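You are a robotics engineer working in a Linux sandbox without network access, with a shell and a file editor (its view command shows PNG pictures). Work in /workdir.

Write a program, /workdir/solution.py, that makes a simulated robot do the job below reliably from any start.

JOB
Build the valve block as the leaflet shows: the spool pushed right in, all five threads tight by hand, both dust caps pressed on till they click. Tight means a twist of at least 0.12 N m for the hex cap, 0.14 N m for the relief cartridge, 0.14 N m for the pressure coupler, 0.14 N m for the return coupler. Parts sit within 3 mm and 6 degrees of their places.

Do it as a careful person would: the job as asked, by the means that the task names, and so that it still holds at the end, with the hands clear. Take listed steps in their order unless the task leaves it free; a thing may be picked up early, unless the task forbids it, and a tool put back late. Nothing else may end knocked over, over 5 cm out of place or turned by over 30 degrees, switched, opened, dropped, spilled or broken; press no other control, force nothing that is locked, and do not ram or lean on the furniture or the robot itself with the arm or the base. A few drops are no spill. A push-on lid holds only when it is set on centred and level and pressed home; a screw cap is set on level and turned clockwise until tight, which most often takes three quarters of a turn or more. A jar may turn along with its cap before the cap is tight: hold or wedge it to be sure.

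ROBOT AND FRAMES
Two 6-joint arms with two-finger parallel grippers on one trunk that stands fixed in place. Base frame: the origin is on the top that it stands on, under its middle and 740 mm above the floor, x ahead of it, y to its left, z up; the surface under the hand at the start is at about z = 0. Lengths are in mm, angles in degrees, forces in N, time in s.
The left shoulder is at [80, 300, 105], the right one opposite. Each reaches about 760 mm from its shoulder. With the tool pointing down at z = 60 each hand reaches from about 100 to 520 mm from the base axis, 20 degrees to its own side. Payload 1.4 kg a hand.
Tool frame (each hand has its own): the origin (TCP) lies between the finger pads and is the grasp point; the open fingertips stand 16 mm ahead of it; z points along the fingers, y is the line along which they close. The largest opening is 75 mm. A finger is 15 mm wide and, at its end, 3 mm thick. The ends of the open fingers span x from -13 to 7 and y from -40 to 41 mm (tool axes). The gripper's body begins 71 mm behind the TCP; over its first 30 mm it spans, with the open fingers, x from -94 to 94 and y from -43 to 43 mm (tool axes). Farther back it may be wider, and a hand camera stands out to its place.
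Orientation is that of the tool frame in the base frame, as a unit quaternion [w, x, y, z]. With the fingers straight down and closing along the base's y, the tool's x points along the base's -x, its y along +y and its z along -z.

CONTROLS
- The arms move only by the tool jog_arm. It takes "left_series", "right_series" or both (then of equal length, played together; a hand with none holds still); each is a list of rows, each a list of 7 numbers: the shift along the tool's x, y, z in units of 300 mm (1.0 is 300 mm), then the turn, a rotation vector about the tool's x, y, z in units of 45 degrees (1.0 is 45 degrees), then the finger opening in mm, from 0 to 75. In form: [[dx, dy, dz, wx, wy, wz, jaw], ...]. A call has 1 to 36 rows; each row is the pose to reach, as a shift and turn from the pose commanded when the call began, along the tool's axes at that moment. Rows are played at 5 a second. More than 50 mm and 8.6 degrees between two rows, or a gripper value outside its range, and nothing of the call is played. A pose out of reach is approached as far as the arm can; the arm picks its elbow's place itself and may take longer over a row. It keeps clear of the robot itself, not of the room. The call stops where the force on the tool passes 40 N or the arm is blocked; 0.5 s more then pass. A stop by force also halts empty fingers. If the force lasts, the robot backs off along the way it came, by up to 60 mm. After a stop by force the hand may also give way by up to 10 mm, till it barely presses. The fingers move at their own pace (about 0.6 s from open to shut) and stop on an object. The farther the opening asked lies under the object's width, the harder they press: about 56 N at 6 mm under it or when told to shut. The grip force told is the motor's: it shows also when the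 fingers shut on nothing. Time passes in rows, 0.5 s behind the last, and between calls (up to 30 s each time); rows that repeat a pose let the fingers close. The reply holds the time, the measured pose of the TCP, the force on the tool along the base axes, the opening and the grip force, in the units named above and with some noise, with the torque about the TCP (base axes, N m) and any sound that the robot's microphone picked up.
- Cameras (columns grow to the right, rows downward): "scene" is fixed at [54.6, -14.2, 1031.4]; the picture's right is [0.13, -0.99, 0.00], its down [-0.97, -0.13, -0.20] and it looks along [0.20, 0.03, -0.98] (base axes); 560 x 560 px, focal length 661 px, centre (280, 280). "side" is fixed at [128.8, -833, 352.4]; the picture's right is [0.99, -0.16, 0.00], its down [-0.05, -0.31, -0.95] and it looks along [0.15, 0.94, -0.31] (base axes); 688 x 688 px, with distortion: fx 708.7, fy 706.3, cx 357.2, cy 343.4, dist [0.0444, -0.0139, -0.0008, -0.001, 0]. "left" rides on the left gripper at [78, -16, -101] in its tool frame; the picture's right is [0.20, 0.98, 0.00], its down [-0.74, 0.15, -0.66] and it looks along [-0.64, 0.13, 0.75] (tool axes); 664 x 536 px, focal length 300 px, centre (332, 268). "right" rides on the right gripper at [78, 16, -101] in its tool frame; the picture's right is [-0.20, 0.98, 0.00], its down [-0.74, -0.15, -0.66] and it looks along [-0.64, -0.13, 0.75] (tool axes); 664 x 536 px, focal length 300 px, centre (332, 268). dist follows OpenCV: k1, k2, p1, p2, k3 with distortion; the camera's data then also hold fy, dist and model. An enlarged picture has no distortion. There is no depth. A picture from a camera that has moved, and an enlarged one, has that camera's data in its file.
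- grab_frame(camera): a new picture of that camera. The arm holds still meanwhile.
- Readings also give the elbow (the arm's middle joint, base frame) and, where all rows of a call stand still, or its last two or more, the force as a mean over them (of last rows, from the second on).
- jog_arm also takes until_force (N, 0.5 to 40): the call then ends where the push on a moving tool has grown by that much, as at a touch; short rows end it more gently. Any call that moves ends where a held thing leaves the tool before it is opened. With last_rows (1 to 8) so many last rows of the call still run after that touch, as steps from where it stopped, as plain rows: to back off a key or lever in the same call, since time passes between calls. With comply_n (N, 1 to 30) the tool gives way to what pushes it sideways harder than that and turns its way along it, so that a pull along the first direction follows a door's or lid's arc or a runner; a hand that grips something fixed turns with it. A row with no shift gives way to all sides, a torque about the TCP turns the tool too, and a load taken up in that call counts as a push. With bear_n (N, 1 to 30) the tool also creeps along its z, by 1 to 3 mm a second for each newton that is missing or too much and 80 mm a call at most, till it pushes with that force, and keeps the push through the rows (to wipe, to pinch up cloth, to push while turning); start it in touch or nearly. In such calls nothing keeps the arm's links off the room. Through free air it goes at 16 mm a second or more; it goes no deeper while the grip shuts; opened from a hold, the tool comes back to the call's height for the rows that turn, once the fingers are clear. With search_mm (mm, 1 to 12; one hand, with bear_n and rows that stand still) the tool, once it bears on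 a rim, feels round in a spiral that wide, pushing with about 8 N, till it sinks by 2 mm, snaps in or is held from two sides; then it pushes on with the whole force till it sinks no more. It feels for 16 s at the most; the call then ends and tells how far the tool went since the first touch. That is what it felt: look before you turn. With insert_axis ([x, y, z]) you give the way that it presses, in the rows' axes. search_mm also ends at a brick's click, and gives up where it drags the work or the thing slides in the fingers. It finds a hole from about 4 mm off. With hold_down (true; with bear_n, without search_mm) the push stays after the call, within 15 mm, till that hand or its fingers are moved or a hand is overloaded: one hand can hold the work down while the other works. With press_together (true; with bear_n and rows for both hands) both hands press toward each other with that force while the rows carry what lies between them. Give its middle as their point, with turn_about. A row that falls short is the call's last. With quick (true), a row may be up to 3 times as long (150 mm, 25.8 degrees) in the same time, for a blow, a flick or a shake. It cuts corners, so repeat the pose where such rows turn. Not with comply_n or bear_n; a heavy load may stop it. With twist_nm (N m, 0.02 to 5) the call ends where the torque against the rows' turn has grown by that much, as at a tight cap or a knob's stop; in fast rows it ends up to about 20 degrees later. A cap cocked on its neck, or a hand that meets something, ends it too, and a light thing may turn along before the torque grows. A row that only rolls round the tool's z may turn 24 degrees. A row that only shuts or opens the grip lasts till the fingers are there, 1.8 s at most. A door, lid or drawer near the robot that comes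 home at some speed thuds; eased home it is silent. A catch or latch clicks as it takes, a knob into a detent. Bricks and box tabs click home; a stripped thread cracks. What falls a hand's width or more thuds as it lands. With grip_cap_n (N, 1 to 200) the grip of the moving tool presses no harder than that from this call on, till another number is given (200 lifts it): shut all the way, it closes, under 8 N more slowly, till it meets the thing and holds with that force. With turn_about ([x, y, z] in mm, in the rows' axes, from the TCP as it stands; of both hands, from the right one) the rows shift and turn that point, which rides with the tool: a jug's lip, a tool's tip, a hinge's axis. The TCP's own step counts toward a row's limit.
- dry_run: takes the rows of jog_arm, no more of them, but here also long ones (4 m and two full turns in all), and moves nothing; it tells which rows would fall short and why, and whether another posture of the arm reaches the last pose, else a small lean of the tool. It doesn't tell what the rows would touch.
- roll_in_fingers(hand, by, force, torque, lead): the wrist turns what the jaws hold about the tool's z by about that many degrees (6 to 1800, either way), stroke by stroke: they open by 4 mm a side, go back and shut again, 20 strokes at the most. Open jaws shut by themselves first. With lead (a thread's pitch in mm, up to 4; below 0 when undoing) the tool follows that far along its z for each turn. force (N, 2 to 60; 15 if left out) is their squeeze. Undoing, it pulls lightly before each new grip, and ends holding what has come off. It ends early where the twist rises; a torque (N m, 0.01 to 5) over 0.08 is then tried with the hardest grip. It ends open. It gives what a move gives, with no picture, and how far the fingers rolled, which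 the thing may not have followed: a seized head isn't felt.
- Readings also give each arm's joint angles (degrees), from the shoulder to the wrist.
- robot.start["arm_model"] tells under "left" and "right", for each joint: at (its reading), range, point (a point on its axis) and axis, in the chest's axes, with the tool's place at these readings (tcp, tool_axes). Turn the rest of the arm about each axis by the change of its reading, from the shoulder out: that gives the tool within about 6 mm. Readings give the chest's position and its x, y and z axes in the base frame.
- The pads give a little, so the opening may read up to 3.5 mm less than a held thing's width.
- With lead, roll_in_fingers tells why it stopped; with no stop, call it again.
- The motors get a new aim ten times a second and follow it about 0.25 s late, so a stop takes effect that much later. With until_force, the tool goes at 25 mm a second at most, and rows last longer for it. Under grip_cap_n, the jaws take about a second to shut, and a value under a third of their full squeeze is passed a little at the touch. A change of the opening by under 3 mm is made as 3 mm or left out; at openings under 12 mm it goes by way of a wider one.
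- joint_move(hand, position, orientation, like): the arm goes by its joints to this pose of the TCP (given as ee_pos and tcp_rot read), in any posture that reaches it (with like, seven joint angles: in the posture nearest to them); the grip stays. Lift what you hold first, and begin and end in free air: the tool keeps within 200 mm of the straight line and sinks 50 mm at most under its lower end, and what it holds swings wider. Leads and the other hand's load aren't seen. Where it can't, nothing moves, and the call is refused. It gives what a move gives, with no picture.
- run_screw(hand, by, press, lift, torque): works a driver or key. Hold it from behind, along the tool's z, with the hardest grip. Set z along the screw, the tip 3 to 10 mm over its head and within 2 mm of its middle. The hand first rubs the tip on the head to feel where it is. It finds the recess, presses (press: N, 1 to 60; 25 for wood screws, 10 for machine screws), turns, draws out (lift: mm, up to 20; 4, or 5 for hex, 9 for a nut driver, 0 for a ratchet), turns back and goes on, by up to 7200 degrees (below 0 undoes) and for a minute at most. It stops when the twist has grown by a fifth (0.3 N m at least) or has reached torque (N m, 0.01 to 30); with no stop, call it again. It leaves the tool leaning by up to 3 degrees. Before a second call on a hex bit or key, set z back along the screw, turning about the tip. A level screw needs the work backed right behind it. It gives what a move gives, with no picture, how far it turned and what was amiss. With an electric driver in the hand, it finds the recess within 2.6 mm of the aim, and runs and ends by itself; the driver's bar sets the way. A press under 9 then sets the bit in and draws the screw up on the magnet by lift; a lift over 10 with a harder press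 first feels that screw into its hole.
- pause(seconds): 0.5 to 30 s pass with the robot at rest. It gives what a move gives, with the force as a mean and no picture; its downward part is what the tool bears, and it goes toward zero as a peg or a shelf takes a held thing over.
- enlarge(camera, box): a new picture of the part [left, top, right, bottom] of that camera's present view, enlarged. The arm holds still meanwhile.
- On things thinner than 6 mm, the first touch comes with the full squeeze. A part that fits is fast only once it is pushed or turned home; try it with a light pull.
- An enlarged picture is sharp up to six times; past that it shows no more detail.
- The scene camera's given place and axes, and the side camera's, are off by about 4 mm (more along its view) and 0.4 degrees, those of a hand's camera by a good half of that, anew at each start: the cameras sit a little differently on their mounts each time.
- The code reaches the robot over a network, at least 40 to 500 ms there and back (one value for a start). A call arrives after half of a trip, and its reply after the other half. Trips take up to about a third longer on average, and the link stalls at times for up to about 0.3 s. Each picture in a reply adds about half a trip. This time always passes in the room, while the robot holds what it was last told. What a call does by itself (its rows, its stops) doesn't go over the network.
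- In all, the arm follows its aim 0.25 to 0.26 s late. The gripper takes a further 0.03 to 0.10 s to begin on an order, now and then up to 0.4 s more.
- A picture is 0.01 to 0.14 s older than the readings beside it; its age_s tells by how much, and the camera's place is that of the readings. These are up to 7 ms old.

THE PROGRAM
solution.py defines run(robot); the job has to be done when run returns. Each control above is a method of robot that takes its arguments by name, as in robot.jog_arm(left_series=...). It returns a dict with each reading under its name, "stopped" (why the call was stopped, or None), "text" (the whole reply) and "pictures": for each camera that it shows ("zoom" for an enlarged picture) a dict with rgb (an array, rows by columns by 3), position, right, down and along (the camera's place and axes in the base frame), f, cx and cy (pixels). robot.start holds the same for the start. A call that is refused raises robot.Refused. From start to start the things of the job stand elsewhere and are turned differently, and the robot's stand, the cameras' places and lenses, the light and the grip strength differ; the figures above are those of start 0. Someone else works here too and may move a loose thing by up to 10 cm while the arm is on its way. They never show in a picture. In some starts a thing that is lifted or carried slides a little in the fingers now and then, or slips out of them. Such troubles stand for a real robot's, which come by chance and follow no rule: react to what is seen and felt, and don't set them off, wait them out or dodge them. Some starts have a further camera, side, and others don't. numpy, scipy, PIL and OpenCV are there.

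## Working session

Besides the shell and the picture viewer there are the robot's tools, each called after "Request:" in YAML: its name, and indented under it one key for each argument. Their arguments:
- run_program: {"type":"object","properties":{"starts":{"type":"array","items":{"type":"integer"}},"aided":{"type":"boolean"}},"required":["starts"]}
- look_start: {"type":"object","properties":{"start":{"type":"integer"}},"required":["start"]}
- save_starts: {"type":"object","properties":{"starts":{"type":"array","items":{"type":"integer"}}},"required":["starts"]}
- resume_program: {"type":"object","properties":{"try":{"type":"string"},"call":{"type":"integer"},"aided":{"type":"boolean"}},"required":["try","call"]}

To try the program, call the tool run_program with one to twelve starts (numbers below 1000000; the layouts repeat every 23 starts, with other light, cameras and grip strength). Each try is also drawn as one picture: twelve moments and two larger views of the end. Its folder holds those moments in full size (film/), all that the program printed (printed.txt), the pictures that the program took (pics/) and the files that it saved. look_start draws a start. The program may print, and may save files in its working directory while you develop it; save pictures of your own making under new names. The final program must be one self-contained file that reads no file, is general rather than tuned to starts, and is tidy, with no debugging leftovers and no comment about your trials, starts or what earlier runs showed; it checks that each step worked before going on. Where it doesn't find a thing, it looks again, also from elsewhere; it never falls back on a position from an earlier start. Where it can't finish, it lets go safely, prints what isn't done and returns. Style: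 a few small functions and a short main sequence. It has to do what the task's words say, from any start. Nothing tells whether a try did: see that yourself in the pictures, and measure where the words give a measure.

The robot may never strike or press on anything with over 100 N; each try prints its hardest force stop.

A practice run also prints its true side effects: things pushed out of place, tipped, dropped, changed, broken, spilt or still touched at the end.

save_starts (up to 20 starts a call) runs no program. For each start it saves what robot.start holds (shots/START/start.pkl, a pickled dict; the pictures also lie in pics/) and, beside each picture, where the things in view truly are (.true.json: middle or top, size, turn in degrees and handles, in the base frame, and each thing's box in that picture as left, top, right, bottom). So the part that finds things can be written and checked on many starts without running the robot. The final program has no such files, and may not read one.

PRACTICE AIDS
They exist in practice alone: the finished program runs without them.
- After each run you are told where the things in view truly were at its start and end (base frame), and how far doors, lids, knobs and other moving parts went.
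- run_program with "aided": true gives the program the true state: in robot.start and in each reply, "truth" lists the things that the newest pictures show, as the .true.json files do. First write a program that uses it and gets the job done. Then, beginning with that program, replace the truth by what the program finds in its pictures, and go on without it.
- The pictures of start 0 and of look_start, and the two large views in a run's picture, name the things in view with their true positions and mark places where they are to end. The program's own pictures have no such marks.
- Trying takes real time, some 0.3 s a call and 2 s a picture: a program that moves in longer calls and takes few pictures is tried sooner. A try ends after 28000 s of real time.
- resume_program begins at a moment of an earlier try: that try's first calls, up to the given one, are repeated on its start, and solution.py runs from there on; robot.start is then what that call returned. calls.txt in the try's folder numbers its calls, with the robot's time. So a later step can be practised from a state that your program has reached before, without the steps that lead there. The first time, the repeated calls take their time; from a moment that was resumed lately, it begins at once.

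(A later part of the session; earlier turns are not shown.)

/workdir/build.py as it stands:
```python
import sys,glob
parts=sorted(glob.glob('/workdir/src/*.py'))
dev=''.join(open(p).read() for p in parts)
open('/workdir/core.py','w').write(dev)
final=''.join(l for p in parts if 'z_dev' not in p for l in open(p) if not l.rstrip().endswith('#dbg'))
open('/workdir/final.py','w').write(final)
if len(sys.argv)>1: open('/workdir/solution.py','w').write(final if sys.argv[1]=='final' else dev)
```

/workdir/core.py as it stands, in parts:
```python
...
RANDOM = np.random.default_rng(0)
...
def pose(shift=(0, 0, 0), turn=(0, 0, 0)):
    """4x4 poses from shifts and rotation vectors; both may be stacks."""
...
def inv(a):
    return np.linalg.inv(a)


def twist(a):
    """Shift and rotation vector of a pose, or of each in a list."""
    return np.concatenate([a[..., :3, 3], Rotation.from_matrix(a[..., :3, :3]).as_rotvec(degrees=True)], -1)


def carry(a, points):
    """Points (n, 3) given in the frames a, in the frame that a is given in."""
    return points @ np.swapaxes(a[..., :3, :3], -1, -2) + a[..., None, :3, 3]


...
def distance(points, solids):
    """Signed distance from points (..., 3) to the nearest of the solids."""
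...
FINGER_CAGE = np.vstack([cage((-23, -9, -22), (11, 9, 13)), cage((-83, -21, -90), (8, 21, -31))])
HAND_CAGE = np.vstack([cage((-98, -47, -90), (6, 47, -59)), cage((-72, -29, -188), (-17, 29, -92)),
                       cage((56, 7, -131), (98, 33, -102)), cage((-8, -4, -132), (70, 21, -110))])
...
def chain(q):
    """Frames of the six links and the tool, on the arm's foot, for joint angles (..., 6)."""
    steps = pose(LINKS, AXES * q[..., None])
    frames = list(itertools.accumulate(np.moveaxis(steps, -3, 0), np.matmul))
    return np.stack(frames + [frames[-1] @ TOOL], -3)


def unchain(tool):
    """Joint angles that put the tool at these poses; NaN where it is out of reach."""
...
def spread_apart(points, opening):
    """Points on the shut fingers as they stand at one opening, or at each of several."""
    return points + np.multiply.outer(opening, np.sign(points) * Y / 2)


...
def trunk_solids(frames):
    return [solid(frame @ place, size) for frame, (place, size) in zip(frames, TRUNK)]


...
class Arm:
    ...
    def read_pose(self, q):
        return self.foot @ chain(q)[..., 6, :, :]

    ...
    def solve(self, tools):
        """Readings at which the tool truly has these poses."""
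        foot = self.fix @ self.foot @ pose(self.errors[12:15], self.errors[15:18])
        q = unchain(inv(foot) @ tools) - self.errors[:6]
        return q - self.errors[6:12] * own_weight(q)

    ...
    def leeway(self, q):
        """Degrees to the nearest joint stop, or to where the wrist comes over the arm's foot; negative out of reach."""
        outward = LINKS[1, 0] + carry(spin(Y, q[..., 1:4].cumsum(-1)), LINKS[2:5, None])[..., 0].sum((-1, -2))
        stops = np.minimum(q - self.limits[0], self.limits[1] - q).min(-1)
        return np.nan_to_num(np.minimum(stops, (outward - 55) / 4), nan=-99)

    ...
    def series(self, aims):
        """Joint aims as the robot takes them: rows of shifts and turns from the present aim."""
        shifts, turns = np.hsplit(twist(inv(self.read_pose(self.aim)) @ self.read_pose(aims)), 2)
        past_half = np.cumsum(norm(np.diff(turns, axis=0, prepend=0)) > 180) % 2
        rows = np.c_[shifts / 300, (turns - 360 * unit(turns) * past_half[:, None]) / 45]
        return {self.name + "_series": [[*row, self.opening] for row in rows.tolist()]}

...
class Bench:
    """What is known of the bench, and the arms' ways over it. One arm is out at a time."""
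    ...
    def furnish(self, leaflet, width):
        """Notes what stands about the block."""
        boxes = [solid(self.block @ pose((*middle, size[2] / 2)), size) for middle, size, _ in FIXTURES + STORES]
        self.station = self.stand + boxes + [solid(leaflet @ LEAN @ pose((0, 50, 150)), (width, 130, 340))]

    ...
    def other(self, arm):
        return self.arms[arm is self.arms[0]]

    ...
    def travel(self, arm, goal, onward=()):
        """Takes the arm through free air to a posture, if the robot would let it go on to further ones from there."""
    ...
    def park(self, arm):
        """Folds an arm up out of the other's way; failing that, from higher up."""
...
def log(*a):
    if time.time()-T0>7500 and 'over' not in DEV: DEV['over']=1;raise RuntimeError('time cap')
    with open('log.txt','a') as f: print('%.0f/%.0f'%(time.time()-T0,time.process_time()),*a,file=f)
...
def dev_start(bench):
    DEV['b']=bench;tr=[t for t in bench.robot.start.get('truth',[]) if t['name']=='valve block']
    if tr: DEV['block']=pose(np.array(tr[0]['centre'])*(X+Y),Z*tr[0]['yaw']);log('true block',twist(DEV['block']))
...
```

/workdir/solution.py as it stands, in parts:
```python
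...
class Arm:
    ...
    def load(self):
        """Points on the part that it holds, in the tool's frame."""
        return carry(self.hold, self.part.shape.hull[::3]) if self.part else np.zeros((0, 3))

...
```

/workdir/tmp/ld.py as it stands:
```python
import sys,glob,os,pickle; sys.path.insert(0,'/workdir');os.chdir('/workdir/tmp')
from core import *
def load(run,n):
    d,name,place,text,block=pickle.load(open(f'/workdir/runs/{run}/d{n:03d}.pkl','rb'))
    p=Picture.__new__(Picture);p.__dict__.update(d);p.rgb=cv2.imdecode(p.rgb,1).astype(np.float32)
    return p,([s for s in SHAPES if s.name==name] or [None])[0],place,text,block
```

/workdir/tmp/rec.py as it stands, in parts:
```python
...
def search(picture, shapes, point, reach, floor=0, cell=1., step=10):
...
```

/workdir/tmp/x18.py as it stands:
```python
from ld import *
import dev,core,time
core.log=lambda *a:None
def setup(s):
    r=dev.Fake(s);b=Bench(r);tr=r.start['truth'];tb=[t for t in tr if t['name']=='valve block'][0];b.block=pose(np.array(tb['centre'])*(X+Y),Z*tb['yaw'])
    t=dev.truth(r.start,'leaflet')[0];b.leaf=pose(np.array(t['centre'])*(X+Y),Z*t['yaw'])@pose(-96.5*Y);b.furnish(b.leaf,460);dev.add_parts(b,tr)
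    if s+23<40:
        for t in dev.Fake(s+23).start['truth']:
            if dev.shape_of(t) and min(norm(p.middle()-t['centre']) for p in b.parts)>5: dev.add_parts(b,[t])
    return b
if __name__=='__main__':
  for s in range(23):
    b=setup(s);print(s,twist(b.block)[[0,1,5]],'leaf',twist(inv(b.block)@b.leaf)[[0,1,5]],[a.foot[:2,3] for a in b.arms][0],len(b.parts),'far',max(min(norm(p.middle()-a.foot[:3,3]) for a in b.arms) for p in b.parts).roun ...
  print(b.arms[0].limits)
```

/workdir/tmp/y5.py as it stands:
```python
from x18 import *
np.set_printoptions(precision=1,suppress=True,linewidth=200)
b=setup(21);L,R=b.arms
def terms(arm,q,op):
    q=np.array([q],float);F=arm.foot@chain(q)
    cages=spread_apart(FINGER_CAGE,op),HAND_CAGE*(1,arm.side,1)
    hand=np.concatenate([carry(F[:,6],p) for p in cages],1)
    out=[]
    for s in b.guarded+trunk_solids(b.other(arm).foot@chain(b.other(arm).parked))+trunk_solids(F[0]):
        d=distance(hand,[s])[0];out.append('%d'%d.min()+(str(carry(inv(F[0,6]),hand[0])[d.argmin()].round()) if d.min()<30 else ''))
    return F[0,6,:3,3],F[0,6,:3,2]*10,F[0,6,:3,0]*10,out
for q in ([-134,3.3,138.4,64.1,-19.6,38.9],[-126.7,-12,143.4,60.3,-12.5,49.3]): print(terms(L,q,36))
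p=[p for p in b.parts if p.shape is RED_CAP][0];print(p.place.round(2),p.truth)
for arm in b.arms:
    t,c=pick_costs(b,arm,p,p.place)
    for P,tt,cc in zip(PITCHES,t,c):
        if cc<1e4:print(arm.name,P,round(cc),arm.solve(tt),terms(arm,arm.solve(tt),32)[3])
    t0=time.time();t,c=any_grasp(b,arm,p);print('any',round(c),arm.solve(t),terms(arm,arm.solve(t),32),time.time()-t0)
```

```bash
cd /workdir/tmp; time python3 y5.py; nproc
```

```text
(array([ 44.5, 166.2,  29.2]), array([ 5.3,  0.6, -8.5]), array([8.5, 0.3, 5.3]), ['83', '74', '-2[ 11. -27.  13.]', '308', '369', '376', '41', '37'])
(array([ 46.8, 167.6,  27.8]), array([ 2.9,  0.3, -9.6]), array([9.6, 0.4, 2.9]), ['86', '76', '-3[ 11. -27.  13.]', '311', '371', '377', '32', '24[  6. -47. -59.]'])
[[  0.5   0.9   0.   41. ]
 [ -0.9   0.5   0.  178. ]
 [  0.    0.    1.   -0. ]
 [  0.    0.    0.    1. ]] {'name': 'dust cap', 'centre': [41.0, 178.0, 9.0], 'size': [24.0, 24.0, 18.0], 'yaw': -59.0, 'tilt': 0, 'foot_top_z': [0.0, 18.0], 'box': [579, 373, 602, 396]}
left 0 35 [-91.9 -20.3 144.3  55.4   0.4 -17.9] ['44', '36', '-1[  8.  37. -31.]', '261', '322', '328', '5[  70.    4. -110.]', '8[  70.    4. -110.]']
left 15 27 [-88.1  -2.9 135.6  61.4   4.  -13.5] ['28[-98. -47. -75.]', '14[-98. -47. -59.]', '0[11. 25. 13.]', '239', '299', '297', '20[  98.   -7. -102.]', '19[  98.   -7. -102.]']
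left -15 3061 [-99.1 -39.2 151.9  52.9  -6.  -24.4] ['65', '62', '-9[ 11.  25. -22.]', '287', '344', '351', '2[  50.    4. -110.]', '4[  50.    4. -110.]']
left 30 3062 [-70.7   8.2 133.   65.9  13.4 -23.3] ['80', '52', '-8[11. 25. 13.]', '240', '306', '310', '56', '49']
left -30 3068 [-119.4  -50.1  156.3   57.1  -25.6  -56.9] ['89', '82', '-18[ 11.  25. -22.]', '308', '363', '366', '-5[  6.  47. -90.]', '4[  6.  47. -90.]']
left 40 3079 [-143.3   11.1  137.4   65.   -22.    29. ] ['99', '89', '-9[ 11. -25.  13.]', '322', '385', '396', '38', '25[  98.  -33. -131.]']
left -40 3070 [-139.2  -36.9  154.6   65.8  -39.8  -96.7] ['102', '95', '-15[11. 25. -4.]', '320', '375', '377', '0[-15.  47. -90.]', '0[-15.  47. -90.]']
left 45 3138 [-153.9   11.6  142.1   63.1  -27.1   30.9] ['113', '104', '-10[ 11. -25.  -5.]', '338', '401', '415', '24[  6. -47. -59.]', '23[  77.  -33. -131.]']
left -45 3071 [-147.   -31.8  154.8   68.8  -43.6 -108. ] ['107', '101', '-15[11. 25. -4.]', '326', '383', '384', '-2[-15.  47. -90.]', '1[-15.  47. -90.]']
left 50 3198 [-39.1  16.9 142.4  63.3  29.9 -28.2] ['128', '105', '-11[-10.  37. -31.]', '323', '386', '394', '22[  6.  47. -59.]', '25[  6.  47. -59.]']
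left -50 3079 [-158.3  -39.8  159.7   70.3  -49.3 -104.3] ['114', '111', '-21[  8.  37. -31.]', '336', '394', '400', '-5[ -17.   29. -111.]', '-6[ -17.   29. -130.]']
left 55 3257 [-27.1  18.4 148.3  59.9  34.3 -28.1] ['132', '112', '-21[-10.  37. -31.]', '339', '404', '408', '10[  6.  47. -74.]', '12[  6.  47. -90.]']
left 60 3314 [-26.   25.2 146.6  60.8  35.7 -24.1] ['132', '112', '-20[-10.  37. -31.]', '341', '405', '414', '13[  6.  47. -75.]', '16[  6.  47. -75.]']
left 70 3422 [-24.8  38.6 142.9  63.4  38.1 -16.3] ['133', '113', '-21[  8.  37. -31.]', '342', '407', '424', '25[  6.  47. -74.]', '26[  70.    4. -132.]']
left 80 3518 [-11.9  51.4 145.9  59.9  42.1  -9. ] ['136', '115', '-31[-28.  37. -31.]', '345', '409', '428', '32', '10[  70.    4. -132.]']
left 90 3600 [-13.6  65.3 140.3  65.2  44.6   0.1] ['137', '115', '-28[  8.  37. -31.]', '346', '409', '429', '40', '4[  98.   -7. -131.]']
any 10 [-92.2 -13.2 140.8  56.9   1.5 -12. ] (array([ 41.7, 171.8,  24.4]), array([ -0.2,   0.8, -10. ]), array([-1.7,  9.8,  0.8]), ['35', '26[-98. -47. -59.]', '4[11. 25. 13.]', '255', '315', '323', '11[  98.   -7. -102.]', '12[  77.   -7. -102.]']) 7.19950008392334
right 0 3082 [86.8 51.2 52.8 75.  -0.4 85.8] ['109', '96', '-14[-23.  25.  13.]', '325', '26[-15.  47. -59.]', '37', '376', '174']
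right 15 3071 [ 81.4  45.8  66.3  65.5 -15.4  95.6] ['110', '92', '-14[11. 25. -4.]', '303', '34', '41', '359', '188']
right -15 3061 [ 91.9  44.4  63.7  57.5  -7.7 -28.2] ['73', '55', '-21[-23. -25.  13.]', '251', '-5[-98. -47. -59.]', '4[-98. -47. -90.]', '294', '177']
right 30 3065 [107.7  48.7  67.1  64.   29.8 -88.1] ['82', '66', '-14[ 11. -25.  13.]', '307', '54', '73', '364', '185']
right -30 60 [95.6 31.9 87.2 34.3 16.2 31. ] ['25[  98.    7. -131.]', '22[  98.    7. -102.]', '-1[-23.  25.  13.]', '251', '18[-98.  28. -59.]', '29[-98.  28. -59.]', '304', '224']
right 40 3079 [110.3  51.4  67.6  63.4  39.8 -84.5] ['82', '66', '-13[ 11. -25.  13.]', '307', '61', '81', '363', '185']
right -40 25 [ 98.   26.2 100.   18.8  22.5  30.2] ['24[  70.   -4. -132.]', '5[  98.    7. -131.]', '0[-23.  25.  13.]', '242', '33', '46', '297', '236']
right 45 3140 [111.3  53.2  67.4  63.5  44.7 -82.5] ['82', '66', '-13[ 11. -25.  13.]', '307', '62', '85', '363', '178']
right -45 3060 [ 92.4  20.4 113.    0.5   0.7   1.3] ['-1[  77.   33. -131.]', '-17[  98.   33. -117.]', '-7[-23. -25.  13.]', '203', '44', '58', '259', '245']
right 50 3200 [112.3  55.3  66.8  64.1  49.5 -80.4] ['82', '66', '-12[ 11. -25.  13.]', '307', '63', '85', '362', '168']
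right -50 3060 [ 88.2  19.5 117.5  -6.9 -13.9 -11.4] ['30', '6[  77.   33. -102.]', '-12[-23. -25.  13.]', '199', '46', '55', '255', '237']
right 55 3258 [113.   57.7  65.8  65.2  54.4 -78. ] ['83', '66', '-12[ 11. -25.  13.]', '307', '64', '85', '362', '157']
right -55 3060 [ 87.6  18.7 123.  -16.5 -15.3 -10.5] ['32', '6[  77.   33. -102.]', '-10[-23. -25.  13.]', '198', '54', '63', '258', '233']
right 60 3315 [113.6  60.5  64.3  66.9  59.1 -75.2] ['82', '66', '-11[ 11. -25.  13.]', '307', '64', '85', '362', '146']
right -60 3060 [ 87.   18.7 128.  -26.5 -16.6  -9.4] ['39', '6[  77.   33. -102.]', '-9[-23. -25.  13.]', '199', '61', '70', '259', '229']
right 70 3423 [ 70.1  63.9  66.2  65.3 -69.9  72.8] ['122', '94', '-13[11. 25. 13.]', '302', '62', '75', '358', '164']
right -70 3060 [ 86.   21.7 136.2 -48.  -19.   -6.7] ['38', '6[  98.   33. -102.]', '-5[-23. -25.  13.]', '194', '63', '81', '243', '215']
right 80 3531 [ 70.1  73.8  55.6  81.  -79.1  58.4] ['125', '95', '-13[11. 25. 13.]', '303', '63', '80', '359', '141']
right -80 3060 [ 85.1  29.2 141.4 -71.  -20.7  -3.4] ['32', '6[  56.   33. -116.]', '-2[-23. -25.  13.]', '179', '66', '85', '233', '191']
right -90 3071 [111.7  44.6 125.6 -80.5  65.7   0.9] ['27[ -72.  -29. -150.]', '10[ -17.  -29. -150.]', '2[-23.  25.  13.]', '233', '65', '90', '290', '201']
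any 35 [95.7 30.3 91.1 28.9 16.5 28.2] (array([ 39.2, 178.6,  29. ]), array([ 2.4,  5. , -8.3]), array([-3.8, -7.4, -5.5]), ['20[  98.    7. -131.]', '14[  98.    7. -116.]', '0[-23.  25.  13.]', '245', '22[-83.  37. -31.]', '32', '299', '230']) 6.729376792907715
2
real	0m15.397s
user	0m14.204s
sys	0m1.326s
```

```bash
cd /workdir; python3 build.py; cp core.py solution.py; cat >> solution.py <<'EOF'

def run(robot):
    b=Bench(robot);dev_start(b);b.block=DEV['block']
    for a in b.arms: b.park(a)
    b.furnish(b.block @ pose(140 * Y), 460)
    out=[]
    for a,q0,n in ((b.arms[0],[-92,-13,141,57,1.5,-12],170),(b.arms[1],[95.7,30.3,91.1,28.9,16.5,28.2],90)):
        t0=a.read_pose(np.array(q0,float))
        try: b.travel(a,a.solve(pose((0,-15,50))@t0))
        except Setback as e: log(e);continue
        log(a.name,a.q)
        for k in range(n):
            tool=pose(t0[:3,3]+RANDOM.uniform(-1,1,3)*(12,0,5))@pose((0,0,0),RANDOM.uniform(-1,1,3)*(14,22,35))@pose((0,0,0),twist(t0)[3:])
            tools=pose(np.linspace(-16,17,34)[:,None]*Y)@tool
            q=unchain(inv(a.foot)@tools)
            if not (a.leeway(q)>0).all(): continue
            q=np.vstack([(a.aim+q[0])/2,q]);a.opening=float(RANDOM.choice([20,32,44]))
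            try: r=robot.dry_run(**a.series(q))
            except robot.Refused as e: log('refused',e);continue
            out.append((a.name,q,a.opening,r['text']))
        a.opening=75.;b.park(a)
        pickle.dump(out,open('probe.pkl','wb'))
EOF
```

```text
(no output)
```

Request:
run_program:
  starts: [21]
  aided: true

```text
start 21: the program ran to its end; ended at 82 s after 280 calls; force stops 0; side effects: none; picture: runs/031_start21/film.png
truly, at the start (base frame, mm): poppet middle [318.0, 135.0, 9.0], turned 96.0 degrees; poppet spring middle [279.0, 255.0, 8.0], turned -109.0 degrees; poppet middle [235.0, 98.0, 9.0], turned -171.0 degrees; poppet spring middle [300.0, -106.0, 10.0], turned 149.0 degrees; control spool middle [175.0, -268.0, 23.0], turned 180.0 degrees; hex cap middle [390.0, 225.0, 10.0], turned -2.0 degrees; hex cap middle [336.0, 60.0, 10.0], turned 58.0 degrees; relief cartridge middle [177.0, 90.0, 13.0], turned 132.0 degrees; pressure coupler middle [347.0, -9.0, 12.0], turned 98.0 degrees; return coupler middle [57.0, -136.0, 14.0], turned 44.0 degrees; dust cap middle [41.0, 178.0, 9.0], turned -59.0 degrees; leaflet middle [530.0, -76.0, 133.0], turned -96.0 degrees; seal box middle [653.0, 395.0, 30.0], turned -100.0 degrees; valve block middle [225.0, -20.0, 34.0], turned -90.0 degrees; carton middle [645.0, -530.0, 55.0], turned -89.0 degrees
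truly, at the end (base frame, mm): poppet middle [318.0, 135.0, 9.0], turned 96.0 degrees; poppet spring middle [279.0, 255.0, 8.0], turned -109.0 degrees; poppet middle [235.0, 98.0, 9.0], turned -171.0 degrees; poppet spring middle [300.0, -106.0, 10.0], turned 149.0 degrees; control spool middle [175.0, -268.0, 23.0], turned 180.0 degrees; hex cap middle [390.0, 225.0, 10.0], turned -2.0 degrees; hex cap middle [336.0, 60.0, 10.0], turned 58.0 degrees; relief cartridge middle [177.0, 90.0, 13.0], turned 132.0 degrees; pressure coupler middle [347.0, -9.0, 12.0], turned 98.0 degrees; return coupler middle [57.0, -136.0, 14.0], turned 44.0 degrees; dust cap middle [41.0, 178.0, 9.0], turned -59.0 degrees; dust cap middle [132.0, 351.0, 11.0], turned 157.0 degrees
```

```bash
cd /workdir; cp tmp/final_1010.py solution.py; cat runs/031_start21/log.txt | tail; python3 - <<'EOF'
import pickle,re,collections
o=pickle.load(open('runs/031_start21/probe.pkl','rb'));print(len(o))
for x in o[:4]+o[-3:]: print(x[0],x[2],x[3][:900]);print()
EOF
grep -n "def cage" -A8 src/a_geometry.py; grep -n "def distance" -A14 src/a_geometry.py; grep -n "def solid" -A5 src/a_geometry.py
```

```text
2/1 true block [225. -20.   0.   0.   0. -90.]
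15/1 left [-91.9 -13.3 128.7  69.4   2.  -11.6]
194/2 right [96.  23.8 88.1 37.5 16.1 28.7]
260
left 32.0 left hand would fall short: row 2, 3, 4, 5, 6, 7, 8, 9, 10, 11, 12, 13, 14, 15, 16, 17, 18, 19, 20, 21, 22, 23, 24, 25, 26, 27, 28, 29, 30, 31, 32, 33, 34, 35 (row 2: the arm would meet the robot's body; short by 12.0 mm and 7.0 degrees; no clear posture reaches the last pose from here)

left 32.0 left hand would fall short: row 2, 3, 4, 5, 6, 7, 8, 9, 10, 11, 12, 13, 14, 15, 16, 17, 18, 19, 20, 21, 22, 23, 24, 25, 26, 27, 28, 29, 30, 31, 32, 33, 34, 35 (row 2: the arm would meet the robot's body; short by 12.0 mm and 8.0 degrees; no clear posture reaches the last pose from here)

left 32.0 left hand would fall short: row 2, 3, 4, 5, 6, 7, 8, 9, 10, 11, 12, 13, 14, 15, 16, 17, 18, 19, 20, 21, 22, 23, 24, 25, 26, 27, 28, 29, 30, 31, 32, 33, 34, 35 (row 2: the arm would meet the robot's body; short by 13.0 mm and 4.0 degrees; no clear posture reaches the last pose from here; it does with the tool turned by [23.0, 19.0, 5.0] degrees about the base axes)

left 32.0 left hand would fall short: row 26, 27, 28, 29, 30, 31, 32, 33, 34, 35 (row 26: the arm would meet the robot's body; short by 4.0 mm and 0.0 degrees; no clear posture reaches the last pose from here; it does with the tool turned by [21.0, 22.0, 2.0] degrees about the base axes)

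right 32.0 right hand would fall short: row 2, 3, 4, 5, 6, 7, 8, 9, 10, 11, 12, 13, 14, 15, 16, 17, 18, 19, 20, 21, 22, 23, 24, 25, 26, 27, 28, 29, 30, 31, 32, 33, 34, 35 (row 2: the arm would meet the robot's body; short by 27.0 mm and 15.0 degrees; no clear posture reaches the last pose from here)

right 20.0 right hand would fall short: row 30, 31, 32, 33, 34, 35 (row 30: the arm would meet the robot's body; short by 3.0 mm and 0.0 degrees; no clear posture reaches the last pose from here)

right 20.0 right hand would fall short: row 2, 3, 4, 5, 6, 7, 8, 9, 10, 11, 12, 13, 14, 15, 16, 17, 18, 19, 20, 21, 22, 23, 24, 25, 26, 27, 28, 29, 30, 31, 32, 33, 34, 35 (row 2: the arm would meet the robot's body; short by 13.0 mm and 3.0 degrees; no clear posture reaches the last pose from here)

81:def cage(low, high):
82-    """Points along the edges of a box."""
83-    grid = np.array(list(itertools.product(*(np.linspace(a, b, (b - a) // 22 + 2) for a, b in zip(low, high)))))
84-    return grid[((grid == low) | (grid == high)).sum(1) > 1]
85-
86-
87-def distance(points, solids):
88-    """Signed distance from points (..., 3) to the nearest of the solids."""
89-    nearest = np.full(points.shape[:-1], 1e3)
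87:def distance(points, solids):
88-    """Signed distance from points (..., 3) to the nearest of the solids."""
89-    nearest = np.full(points.shape[:-1], 1e3)
90-    for to_local, half, rounding in solids:
91-        p = np.abs(points @ to_local[:3, :3].T + to_local[:3, 3]) - half
92-        x, y, z = p[..., 0] + rounding, p[..., 1] + rounding, p[..., 2]
93-        side = np.hypot(np.maximum(x, 0), np.maximum(y, 0)) + np.minimum(np.maximum(x, y), 0) - rounding
94-        gap = np.hypot(np.maximum(side, 0), np.maximum(z, 0)) + np.minimum(np.maximum(side, z), 0)
95-        nearest = np.minimum(nearest, gap)
96-    return nearest
97-
98-
76:def solid(place, size, rounding=0.0):
77-    """A box about the frame's origin, with its upright edges rounded."""
78-    return inv(place), np.array(size) / 2, rounding
79-
80-
81-def cage(low, high):
```

```bash
cd /workdir/tmp; cat > y6.py <<'EOF'
from x18 import *
import re,pickle
np.set_printoptions(precision=1,suppress=True,linewidth=200)
b=setup(21);L,R=b.arms
o=pickle.load(open('../runs/031_start21/probe.pkl','rb'))
def terms(arm,q,op):
    q=np.array([q],float);F=arm.foot@chain(q)
    cages=spread_apart(FINGER_CAGE,op),HAND_CAGE*(1,arm.side,1)
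    hand=np.concatenate([carry(F[:,6],p) for p in cages],1)
    out=[]
    for s in b.guarded+trunk_solids(b.other(arm).foot@chain(b.other(arm).parked))+trunk_solids(F[0]):
        d=distance(hand,[s])[0];out.append((d.min(),carry(inv(F[0,6]),hand[0])[d.argmin()].round(),hand[0][d.argmin()].round()))
    return out
if __name__=='__main__':
  n2=0
  for name,q,op,t in o:
    a=L if name=='left' else R
    m=re.search(r'row (\d+)',t);k=int(m[1]) if m else 99
    if k<=2: n2+=1;continue
    T=terms(a,q[min(k,35)-1],op);i=np.argmin([x[0] for x in T]);T75=terms(a,q[min(k,35)-1],75)
    print(name,op,k,'tcp',a.read_pose(q[min(k,35)-1])[:3,3],'which',i,'%.1f'%T[i][0],T[i][1],T[i][2],'75: %.1f'%min(x[0] for x in T75),np.array([x[0] for x in T]).round()[[0,1,2,4,5,6,7]])
  print(n2,L.foot[:3,3])
EOF
python3 y6.py
```

```text
left 32.0 26 tcp [ 30.8 181.7  25.2] which 2 -3.7 [11. 25. 13.] [ 54. 196.  12.] 75: -4.5 [ 39.  35.  -4. 323. 322.   2.  -2.]
left 44.0 4 tcp [ 54.  159.7  25.4] which 7 3.4 [  98.  -20. -102.] [ 47. 238. 145.] 75: 3.4 [ 25.  14.  18. 299. 300.   8.   3.]
left 44.0 11 tcp [ 35.5 166.7  19.3] which 7 3.5 [  98.  -33. -102.] [ 39. 235. 147.] 75: 3.5 [ 24.  17.  15. 296. 294.  13.   3.]
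left 44.0 9 tcp [ 51.1 164.7  21.9] which 2 -4.1 [  8.  43. -31.] [ 84. 196.  51.] 75: -6.9 [ 61.  38.  -4. 315. 323.  21.  23.]
left 44.0 17 tcp [ 46.2 172.7  27.9] which 2 -2.0 [11. 31. 13.] [ 74. 194.  23.] 75: -6.4 [ 36.  27.  -2. 316. 324.  30.  30.]
left 20.0 15 tcp [ 52.9 170.7  26.1] which 2 1.0 [  8.  31. -31.] [ 78. 191.  57.] 75: -5.3 [ 59.  34.   1. 309. 318.  21.  23.]
left 32.0 34 tcp [ 53.3 189.7  27.1] which 2 -7.5 [11. 25. 13.] [ 76. 200.  10.] 75: -7.3 [ 48.  32.  -8. 306. 305.  14.  -7.]
left 44.0 5 tcp [ 51.4 160.7  23.3] which 2 -5.0 [  8.  43. -31.] [ 86. 197.  42.] 75: -7.5 [ 79.  51.  -5. 318. 329.  16.  18.]
left 32.0 13 tcp [ 36.3 168.7  27.4] which 7 6.3 [  77.   -7. -102.] [  9. 254. 119.] 75: 6.3 [ 47.  42.  12. 325. 331.   8.   6.]
left 44.0 8 tcp [ 45.1 163.7  22.2] which 2 -0.1 [  8.  43. -31.] [ 80. 192.  51.] 75: -8.1 [ 57.  31.  -0. 303. 313.  33.  34.]
left 32.0 11 tcp [ 53.5 166.7  21.6] which 2 -5.6 [  8.  37. -31.] [ 86. 198.  41.] 75: -9.0 [ 85.  59.  -6. 321. 333.   5.   7.]
left 44.0 11 tcp [ 46.1 166.7  27.8] which 7 0.5 [  98.  -33. -102.] [ 56. 239. 153.] 75: 0.5 [ 29.  20.  15. 301. 299.  12.   0.]
left 44.0 27 tcp [ 43.8 182.7  26.2] which 2 -4.2 [11. 31. 13.] [ 75. 196.  16.] 75: -2.0 [ 33.  28.  -4. 308. 301.  14.  -2.]
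left 20.0 15 tcp [ 46.2 170.7  24.3] which 7 -5.0 [  98.  -33. -102.] [ 84. 249. 141.] 75: -5.0 [ 43.  22.   2. 299. 307.  -0.  -5.]
left 20.0 9 tcp [ 42.1 164.7  20.3] which 2 8.2 [11. 19. 13.] [ 57. 184.  13.] 75: -3.9 [ 29.  15.   8. 304. 314.  50.  47.]
left 20.0 11 tcp [ 46.3 166.7  25.6] which 2 4.4 [  8.  31. -31.] [ 71. 188.  57.] 75: -8.4 [ 52.  28.   4. 306. 315.  27.  30.]
left 20.0 25 tcp [ 53.2 180.7  23.3] which 2 -8.4 [11. 19. 13.] [ 65. 200.  13.] 75: -0.9 [ 49.  24.  -8. 307. 311.  16.  14.]
left 44.0 6 tcp [ 41.7 161.7  27.3] which 2 -1.9 [  8.  43. -31.] [ 80. 194.  47.] 75: -4.8 [ 61.  37.  -2. 316. 325.  14.  15.]
left 32.0 11 tcp [ 32.8 166.7  18.5] which 7 0.2 [  98.  -33. -102.] [ 53. 240. 142.] 75: 0.2 [ 28.  14.  18. 293. 295.   7.   0.]
left 44.0 16 tcp [ 42.2 171.7  27.6] which 2 -3.3 [  8.  43. -31.] [ 86. 195.  47.] 75: -9.0 [ 56.  32.  -3. 313. 321.   8.   7.]
left 44.0 27 tcp [ 42.9 182.7  28.5] which 2 -3.3 [11. 31. 13.] [ 75. 195.  23.] 75: -4.1 [ 52.  45.  -3. 338. 344.   4.   6.]
left 20.0 28 tcp [ 42.4 183.7  20.1] which 2 -10.3 [11. 19. 13.] [ 55. 202.   8.] 75: -11.0 [ 41.  22. -10. 310. 310.   6.  -2.]
left 44.0 18 tcp [ 35.4 173.7  18.6] which 2 -5.0 [11. 31. 13.] [ 58. 197.   4.] 75: -10.5 [ 38.  18.  -5. 304. 313.  20.  17.]
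left 32.0 4 tcp [ 33.7 159.7  25.5] which 2 6.7 [  8.  37. -31.] [ 60. 185.  58.] 75: 0.6 [ 36.  33.   7. 310. 317.  35.  35.]
left 20.0 19 tcp [ 50.5 174.7  22.4] which 2 -0.7 [  8.  31. -31.] [ 84. 193.  46.] 75: -7.7 [ 60.  34.  -1. 316. 324.   5.   1.]
left 32.0 22 tcp [ 50.2 177.7  25.4] which 7 -2.7 [  98.  -33. -102.] [ 63. 241. 155.] 75: -2.7 [ 37.  25.   1. 301. 298.  13.  -3.]
left 32.0 16 tcp [ 53.1 171.7  28.3] which 2 -3.1 [11. 25. 13.] [ 62. 195.  11.] 75: -14.0 [ 80.  55.  -3. 317. 327.  13.   5.]
left 44.0 8 tcp [ 34.2 163.7  23.9] which 7 -0.2 [  98.  -33. -102.] [ 50. 243. 145.] 75: -0.2 [ 29.  12.  21. 292. 296.   5.  -0.]
left 44.0 15 tcp [ 45.1 170.7  24.6] which 2 -4.3 [11. 31. 13.] [ 66. 196.  13.] 75: -11.2 [ 46.  19.  -4. 302. 311.  28.  28.]
left 44.0 5 tcp [ 53.4 160.7  23.8] which 1 6.3 [-98. -47. -59.] [22. 45. 55.] 75: 6.3 [ 17.   6.  13. 291. 287.  19.  12.]
left 20.0 18 tcp [ 33.8 173.7  26.9] which 2 0.6 [11. 19. 13.] [ 50. 191.  18.] 75: -6.6 [ 26.  19.   1. 308. 309.  32.  32.]
left 20.0 24 tcp [ 43.9 179.7  22.1] which 2 -4.9 [11. 19. 13.] [ 58. 197.   9.] 75: -8.0 [ 43.  27.  -5. 314. 321.   6.   3.]
left 32.0 20 tcp [ 45.1 175.7  21.9] which 2 -3.0 [  8.  37. -31.] [ 80. 195.  51.] 75: -6.9 [ 49.  36.  -3. 322. 329.   1.   4.]
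left 32.0 8 tcp [ 44.7 163.7  24.2] which 2 2.1 [11. 25. 13.] [ 59. 190.  18.] 75: -9.7 [ 46.  23.   2. 287. 284.  62.  56.]
left 20.0 13 tcp [ 53.4 168.7  28.1] which 2 2.2 [11. 19. 13.] [ 62. 190.  17.] 75: -6.8 [ 62.  36.   2. 305. 314.  31.  33.]
left 32.0 9 tcp [ 37.9 164.7  23.3] which 2 1.2 [11. 25. 13.] [ 49. 191.  13.] 75: -10.9 [ 53.  25.   1. 292. 300.  45.  39.]
left 20.0 5 tcp [ 42.9 160.7  26.6] which 6 2.6 [  70.    4. -121.] [ 28. 247. 135.] 75: 2.6 [ 39.  41.  14. 322. 331.   3.   3.]
left 32.0 9 tcp [ 44.8 164.7  25.1] which 2 0.1 [  8.  37. -31.] [ 77. 192.  50.] 75: -5.6 [ 58.  41.   0. 317. 326.  12.  15.]
left 44.0 26 tcp [ 51.4 181.7  18.6] which 2 -13.4 [11. 31. 13.] [ 74. 205.   5.] 75: -3.6 [ 54.  28. -13. 312. 322.  11.   9.]
left 44.0 8 tcp [ 44.2 163.7  25.2] which 7 2.0 [  70.    4. -110.] [ 20. 250. 120.] 75: 2.0 [ 42.  43.  11. 329. 339.   4.   2.]
left 32.0 13 tcp [ 39.2 168.7  22.8] which 2 1.1 [11. 25. 13.] [ 58. 191.  14.] 75: -7.8 [ 34.  13.   1. 301. 308.  38.  38.]
left 20.0 16 tcp [ 48.1 171.7  25.4] which 2 -1.9 [  8.  31. -31.] [ 81. 194.  45.] 75: -9.8 [ 70.  46.  -2. 319. 328.   1.   2.]
left 44.0 8 tcp [ 41.5 163.7  22.2] which 6 -1.4 [  98.   -7. -102.] [ 22. 261. 123.] 75: -1.4 [ 37.  30.  19. 315. 321.  -1.   1.]
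left 44.0 7 tcp [ 41.5 162.7  19.4] which 2 0.1 [  8.  43. -31.] [ 81. 192.  42.] 75: -9.4 [ 67.  38.   0. 302. 315.  34.  31.]
left 32.0 18 tcp [ 42.3 173.7  20.8] which 2 -1.1 [11. 25. 13.] [ 57. 193.   3.] 75: -8.6 [ 52.  29.  -1. 315. 324.   6.   1.]
left 32.0 14 tcp [ 36.6 169.7  20.2] which 7 -1.6 [  98.  -33. -102.] [ 57. 242. 145.] 75: -1.6 [ 32.  17.  13. 296. 297.   6.  -2.]
left 20.0 20 tcp [ 42.5 175.7  26.4] which 2 0.1 [11. 19. 13.] [ 55. 192.  11.] 75: -6.8 [ 46.  33.   0. 316. 324.   3.   1.]
left 32.0 3 tcp [ 43.7 158.7  20.5] which 2 -1.9 [  8.  37. -51.] [ 87. 194.  51.] 75: -2.9 [ 74.  47.  -2. 319. 330.  -2.  -2.]
left 20.0 14 tcp [ 50.4 169.7  21. ] which 2 0.5 [11. 19. 13.] [ 57. 191.   9.] 75: -13.2 [ 69.  42.   1. 305. 317.  30.  27.]
left 20.0 18 tcp [ 38.6 173.7  27.8] which 6 4.9 [  70.    4. -110.] [ 24. 249. 133.] 75: 4.7 [ 47.  44.   6. 332. 338.   5.   6.]
left 20.0 4 tcp [ 45.9 159.7  22.2] which 6 4.9 [  98.   -7. -102.] [ 24. 262. 118.] 75: 4.9 [ 32.  31.  18. 316. 324.   5.   5.]
left 44.0 10 tcp [ 50.7 165.7  20.4] which 7 -2.1 [  98.  -33. -102.] [ 70. 244. 142.] 75: -2.1 [ 35.  17.   5. 294. 298.   2.  -2.]
left 44.0 13 tcp [ 51.3 168.7  25.6] which 2 -2.8 [11. 31. 13.] [ 67. 195.   8.] 75: -11.3 [ 73.  46.  -3. 315. 324.  12.  14.]
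left 32.0 7 tcp [ 48.4 162.7  18.7] which 2 3.5 [11. 25. 13.] [ 61. 189.  10.] 75: -9.6 [ 58.  32.   3. 297. 307.  50.  49.]
left 44.0 8 tcp [ 42.9 163.7  25.6] which 2 0.0 [11. 31. 13.] [ 60. 192.  13.] 75: -8.7 [ 56.  30.   0. 298. 309.  37.  36.]
left 32.0 8 tcp [ 43.9 163.7  23.7] which 2 2.4 [11. 25. 13.] [ 58. 190.  18.] 75: -9.3 [ 43.  20.   2. 289. 287.  61.  57.]
left 32.0 26 tcp [ 53.3 181.7  27.6] which 2 -7.0 [ 11.  25. -22.] [ 74. 199.  50.] 75: -3.2 [ 55.  44.  -7. 329. 335.  -3.  -1.]
left 20.0 11 tcp [ 44.7 166.7  20.9] which 7 3.0 [  98.  -20. -102.] [ 52. 234. 146.] 75: 3.0 [ 25.  15.  10. 301. 296.  11.   3.]
left 44.0 9 tcp [ 34.  164.7  25.3] which 2 0.8 [11. 31. 13.] [ 53. 191.  12.] 75: -6.8 [ 40.  13.   1. 297. 308.  36.  35.]
left 20.0 16 tcp [ 32.6 171.7  22.1] which 2 2.3 [11. 19. 13.] [ 47. 190.  10.] 75: -6.6 [ 32.  19.   2. 308. 316.  25.  25.]
left 44.0 20 tcp [ 39.  175.7  28.1] which 2 -2.2 [11. 31. 13.] [ 64. 194.  11.] 75: -5.5 [ 42.  31.  -2. 315. 323.   3.  -1.]
left 32.0 10 tcp [ 49.8 165.7  19.7] which 2 1.5 [11. 25. 13.] [ 66. 190.  14.] 75: -8.4 [ 41.  18.   2. 295. 301.  55.  52.]
left 44.0 22 tcp [ 52.6 177.7  20.8] which 2 -9.8 [11. 31. 13.] [ 72. 202.   4.] 75: -5.8 [ 62.  35. -10. 316. 325.   8.   7.]
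left 32.0 4 tcp [ 39.2 159.7  21.6] which 7 -1.4 [  98.   -7. -102.] [ 49. 243. 136.] 75: -1.4 [ 24.  15.  17. 301. 307.   2.  -1.]
left 32.0 17 tcp [ 31.1 172.7  19.4] which 2 1.3 [  8.  37. -31.] [ 69. 191.  44.] 75: -4.2 [ 42.  32.   1. 319. 327.   3.   5.]
left 44.0 7 tcp [ 49.3 162.7  27.1] which 2 1.3 [11. 31. 13.] [ 70. 191.  22.] 75: -7.5 [ 46.  23.   1. 299. 307.  54.  48.]
right 32.0 18 tcp [ 48.4 178.9  26.5] which 2 -10.7 [-23.  25.  13.] [ 39. 213.  19.] 75: 7.7 [ 34.  25. -11.  13.  25. 314. 200.]
right 20.0 14 tcp [ 48.6 174.9  24.9] which 2 -8.4 [-23.  19.  13.] [ 36. 205.  24.] 75: 7.0 [ 22.  30.  -8.   7.  16. 287. 207.]
right 20.0 16 tcp [ 38.5 176.9  33.7] which 2 -13.5 [-23.  19.  13.] [ 42. 208.  42.] 75: 6.8 [ 29.  23. -14.  35.  39. 302. 239.]
right 44.0 17 tcp [ 29.1 177.9  26.7] which 2 1.3 [-23.  31.  13.] [ 27. 218.  35.] 75: 11.8 [ 46.  45.   1.  19.  31. 320. 235.]
right 32.0 28 tcp [ 35.6 188.9  34.1] which 2 -6.1 [-23.  25.  13.] [ 34. 225.  29.] 75: 9.3 [ 81.  60.  -6.  11.  23. 355. 183.]
right 44.0 20 tcp [ 42.4 180.9  25.6] which 2 -0.4 [-23. -31.  13.] [ 81. 192.  20.] 75: 6.5 [ 11.  15.  -0.  15.  25. 290. 237.]
right 32.0 8 tcp [ 35.1 168.9  29.7] which 2 -4.5 [-23.  25.  13.] [ 32. 205.  32.] 75: 8.5 [ 29.  38.  -4.  17.  24. 310. 224.]
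right 20.0 31 tcp [ 28.9 191.9  25.4] which 2 -11.2 [-23. -19.  13.] [ 58. 203.  33.] 75: 4.1 [ 77.  55. -11.  11.  26. 349. 188.]
right 32.0 16 tcp [ 48.6 176.9  29.3] which 2 -7.5 [-23. -25.  13.] [ 76. 199.  21.] 75: 4.9 [ 26.  36.  -7.   6.  14. 289. 194.]
right 44.0 17 tcp [ 28.5 177.9  27.9] which 2 1.8 [-23.  31.  13.] [ 26. 218.  36.] 75: 8.8 [ 43.  45.   2.  19.  30. 320. 234.]
right 44.0 14 tcp [ 49.3 174.9  33.3] which 2 -5.1 [-23.  31.  13.] [ 33. 212.  30.] 75: 8.8 [ 18.  21.  -5.  16.  27. 300. 217.]
right 32.0 21 tcp [ 50.6 181.9  34. ] which 2 -15.0 [-23. -25.  13.] [ 75. 207.  25.] 75: 2.7 [ 36.  35. -15.   4.  14. 288. 199.]
right 44.0 6 tcp [ 35.8 166.9  31.7] which 2 -1.2 [-23.  31.  13.] [ 29. 207.  35.] 75: 6.6 [ 28.  42.  -1.  18.  26. 309. 222.]
right 32.0 21 tcp [ 35.3 181.9  31.5] which 2 -9.4 [-23. -25.  13.] [ 64. 201.  41.] 75: -4.3 [ 19.  17.  -9.  19.  27. 302. 208.]
right 44.0 32 tcp [ 29.8 192.9  32.5] which 2 -4.3 [-23. -31.  13.] [ 69. 196.  21.] 75: 1.3 [ 42.  46.  -4.   1.  12. 322. 235.]
right 44.0 22 tcp [ 37.9 182.9  32.6] which 2 -8.3 [-23. -31.  13.] [ 75. 200.  35.] 75: -2.6 [ 15.  23.  -8.  11.  21. 297. 213.]
right 44.0 17 tcp [ 43.8 177.9  29.9] which 2 -0.6 [-23.  31.  -5.] [ 29. 205.  53.] 75: 7.1 [ 14.  24.  -1.   9.  18. 285. 234.]
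right 32.0 20 tcp [ 38.4 180.9  27.8] which 2 -3.9 [-23.  25.  13.] [ 32. 217.  26.] 75: 9.7 [ 42.  34.  -4.  10.  22. 321. 211.]
right 20.0 31 tcp [ 29.4 191.9  30.3] which 2 -14.2 [-23. -19.  13.] [ 58. 206.  23.] 75: -1.3 [ 34.  44. -14.   0.   8. 316. 218.]
right 32.0 24 tcp [ 47.7 184.9  26. ] which 2 -14.8 [-23. -25.  13.] [ 75. 207.  17.] 75: 0.7 [ 28.  28. -15.   1.  11. 290. 212.]
right 44.0 28 tcp [ 39.  188.9  29.4] which 2 -3.5 [-23.  31.  13.] [ 32. 228.  20.] 75: 7.8 [ 76.  53.  -4.   8.  23. 348. 183.]
right 20.0 29 tcp [ 34.7 189.9  25.9] which 2 -14.0 [-23. -19.  13.] [ 63. 206.  25.] 75: -2.6 [ 29.  27. -14.  11.  21. 309. 224.]
right 20.0 9 tcp [ 48.3 169.9  26. ] which 2 -10.0 [-23.  19.  13.] [ 47. 202.  21.] 75: 3.2 [ 41.  23. -10.  17.  31. 317. 200.]
right 20.0 13 tcp [ 33.  173.9  32.3] which 2 -7.5 [-23.  19.  13.] [ 35. 206.  34.] 75: 4.6 [ 31.  42.  -7.  20.  24. 312. 227.]
right 20.0 6 tcp [ 41.5 166.9  32.3] which 2 -2.9 [-23. -19.  13.] [ 56. 195.  24.] 75: -5.7 [ 30.  27.  -3.  21.  30. 267. 201.]
right 20.0 30 tcp [ 36.  190.9  27.6] which 2 -14.8 [-23. -19.  13.] [ 64. 207.  32.] 75: -3.1 [ 34.  21. -15.  14.  28. 312. 226.]
168 [ 60. 300.  -0.]
```

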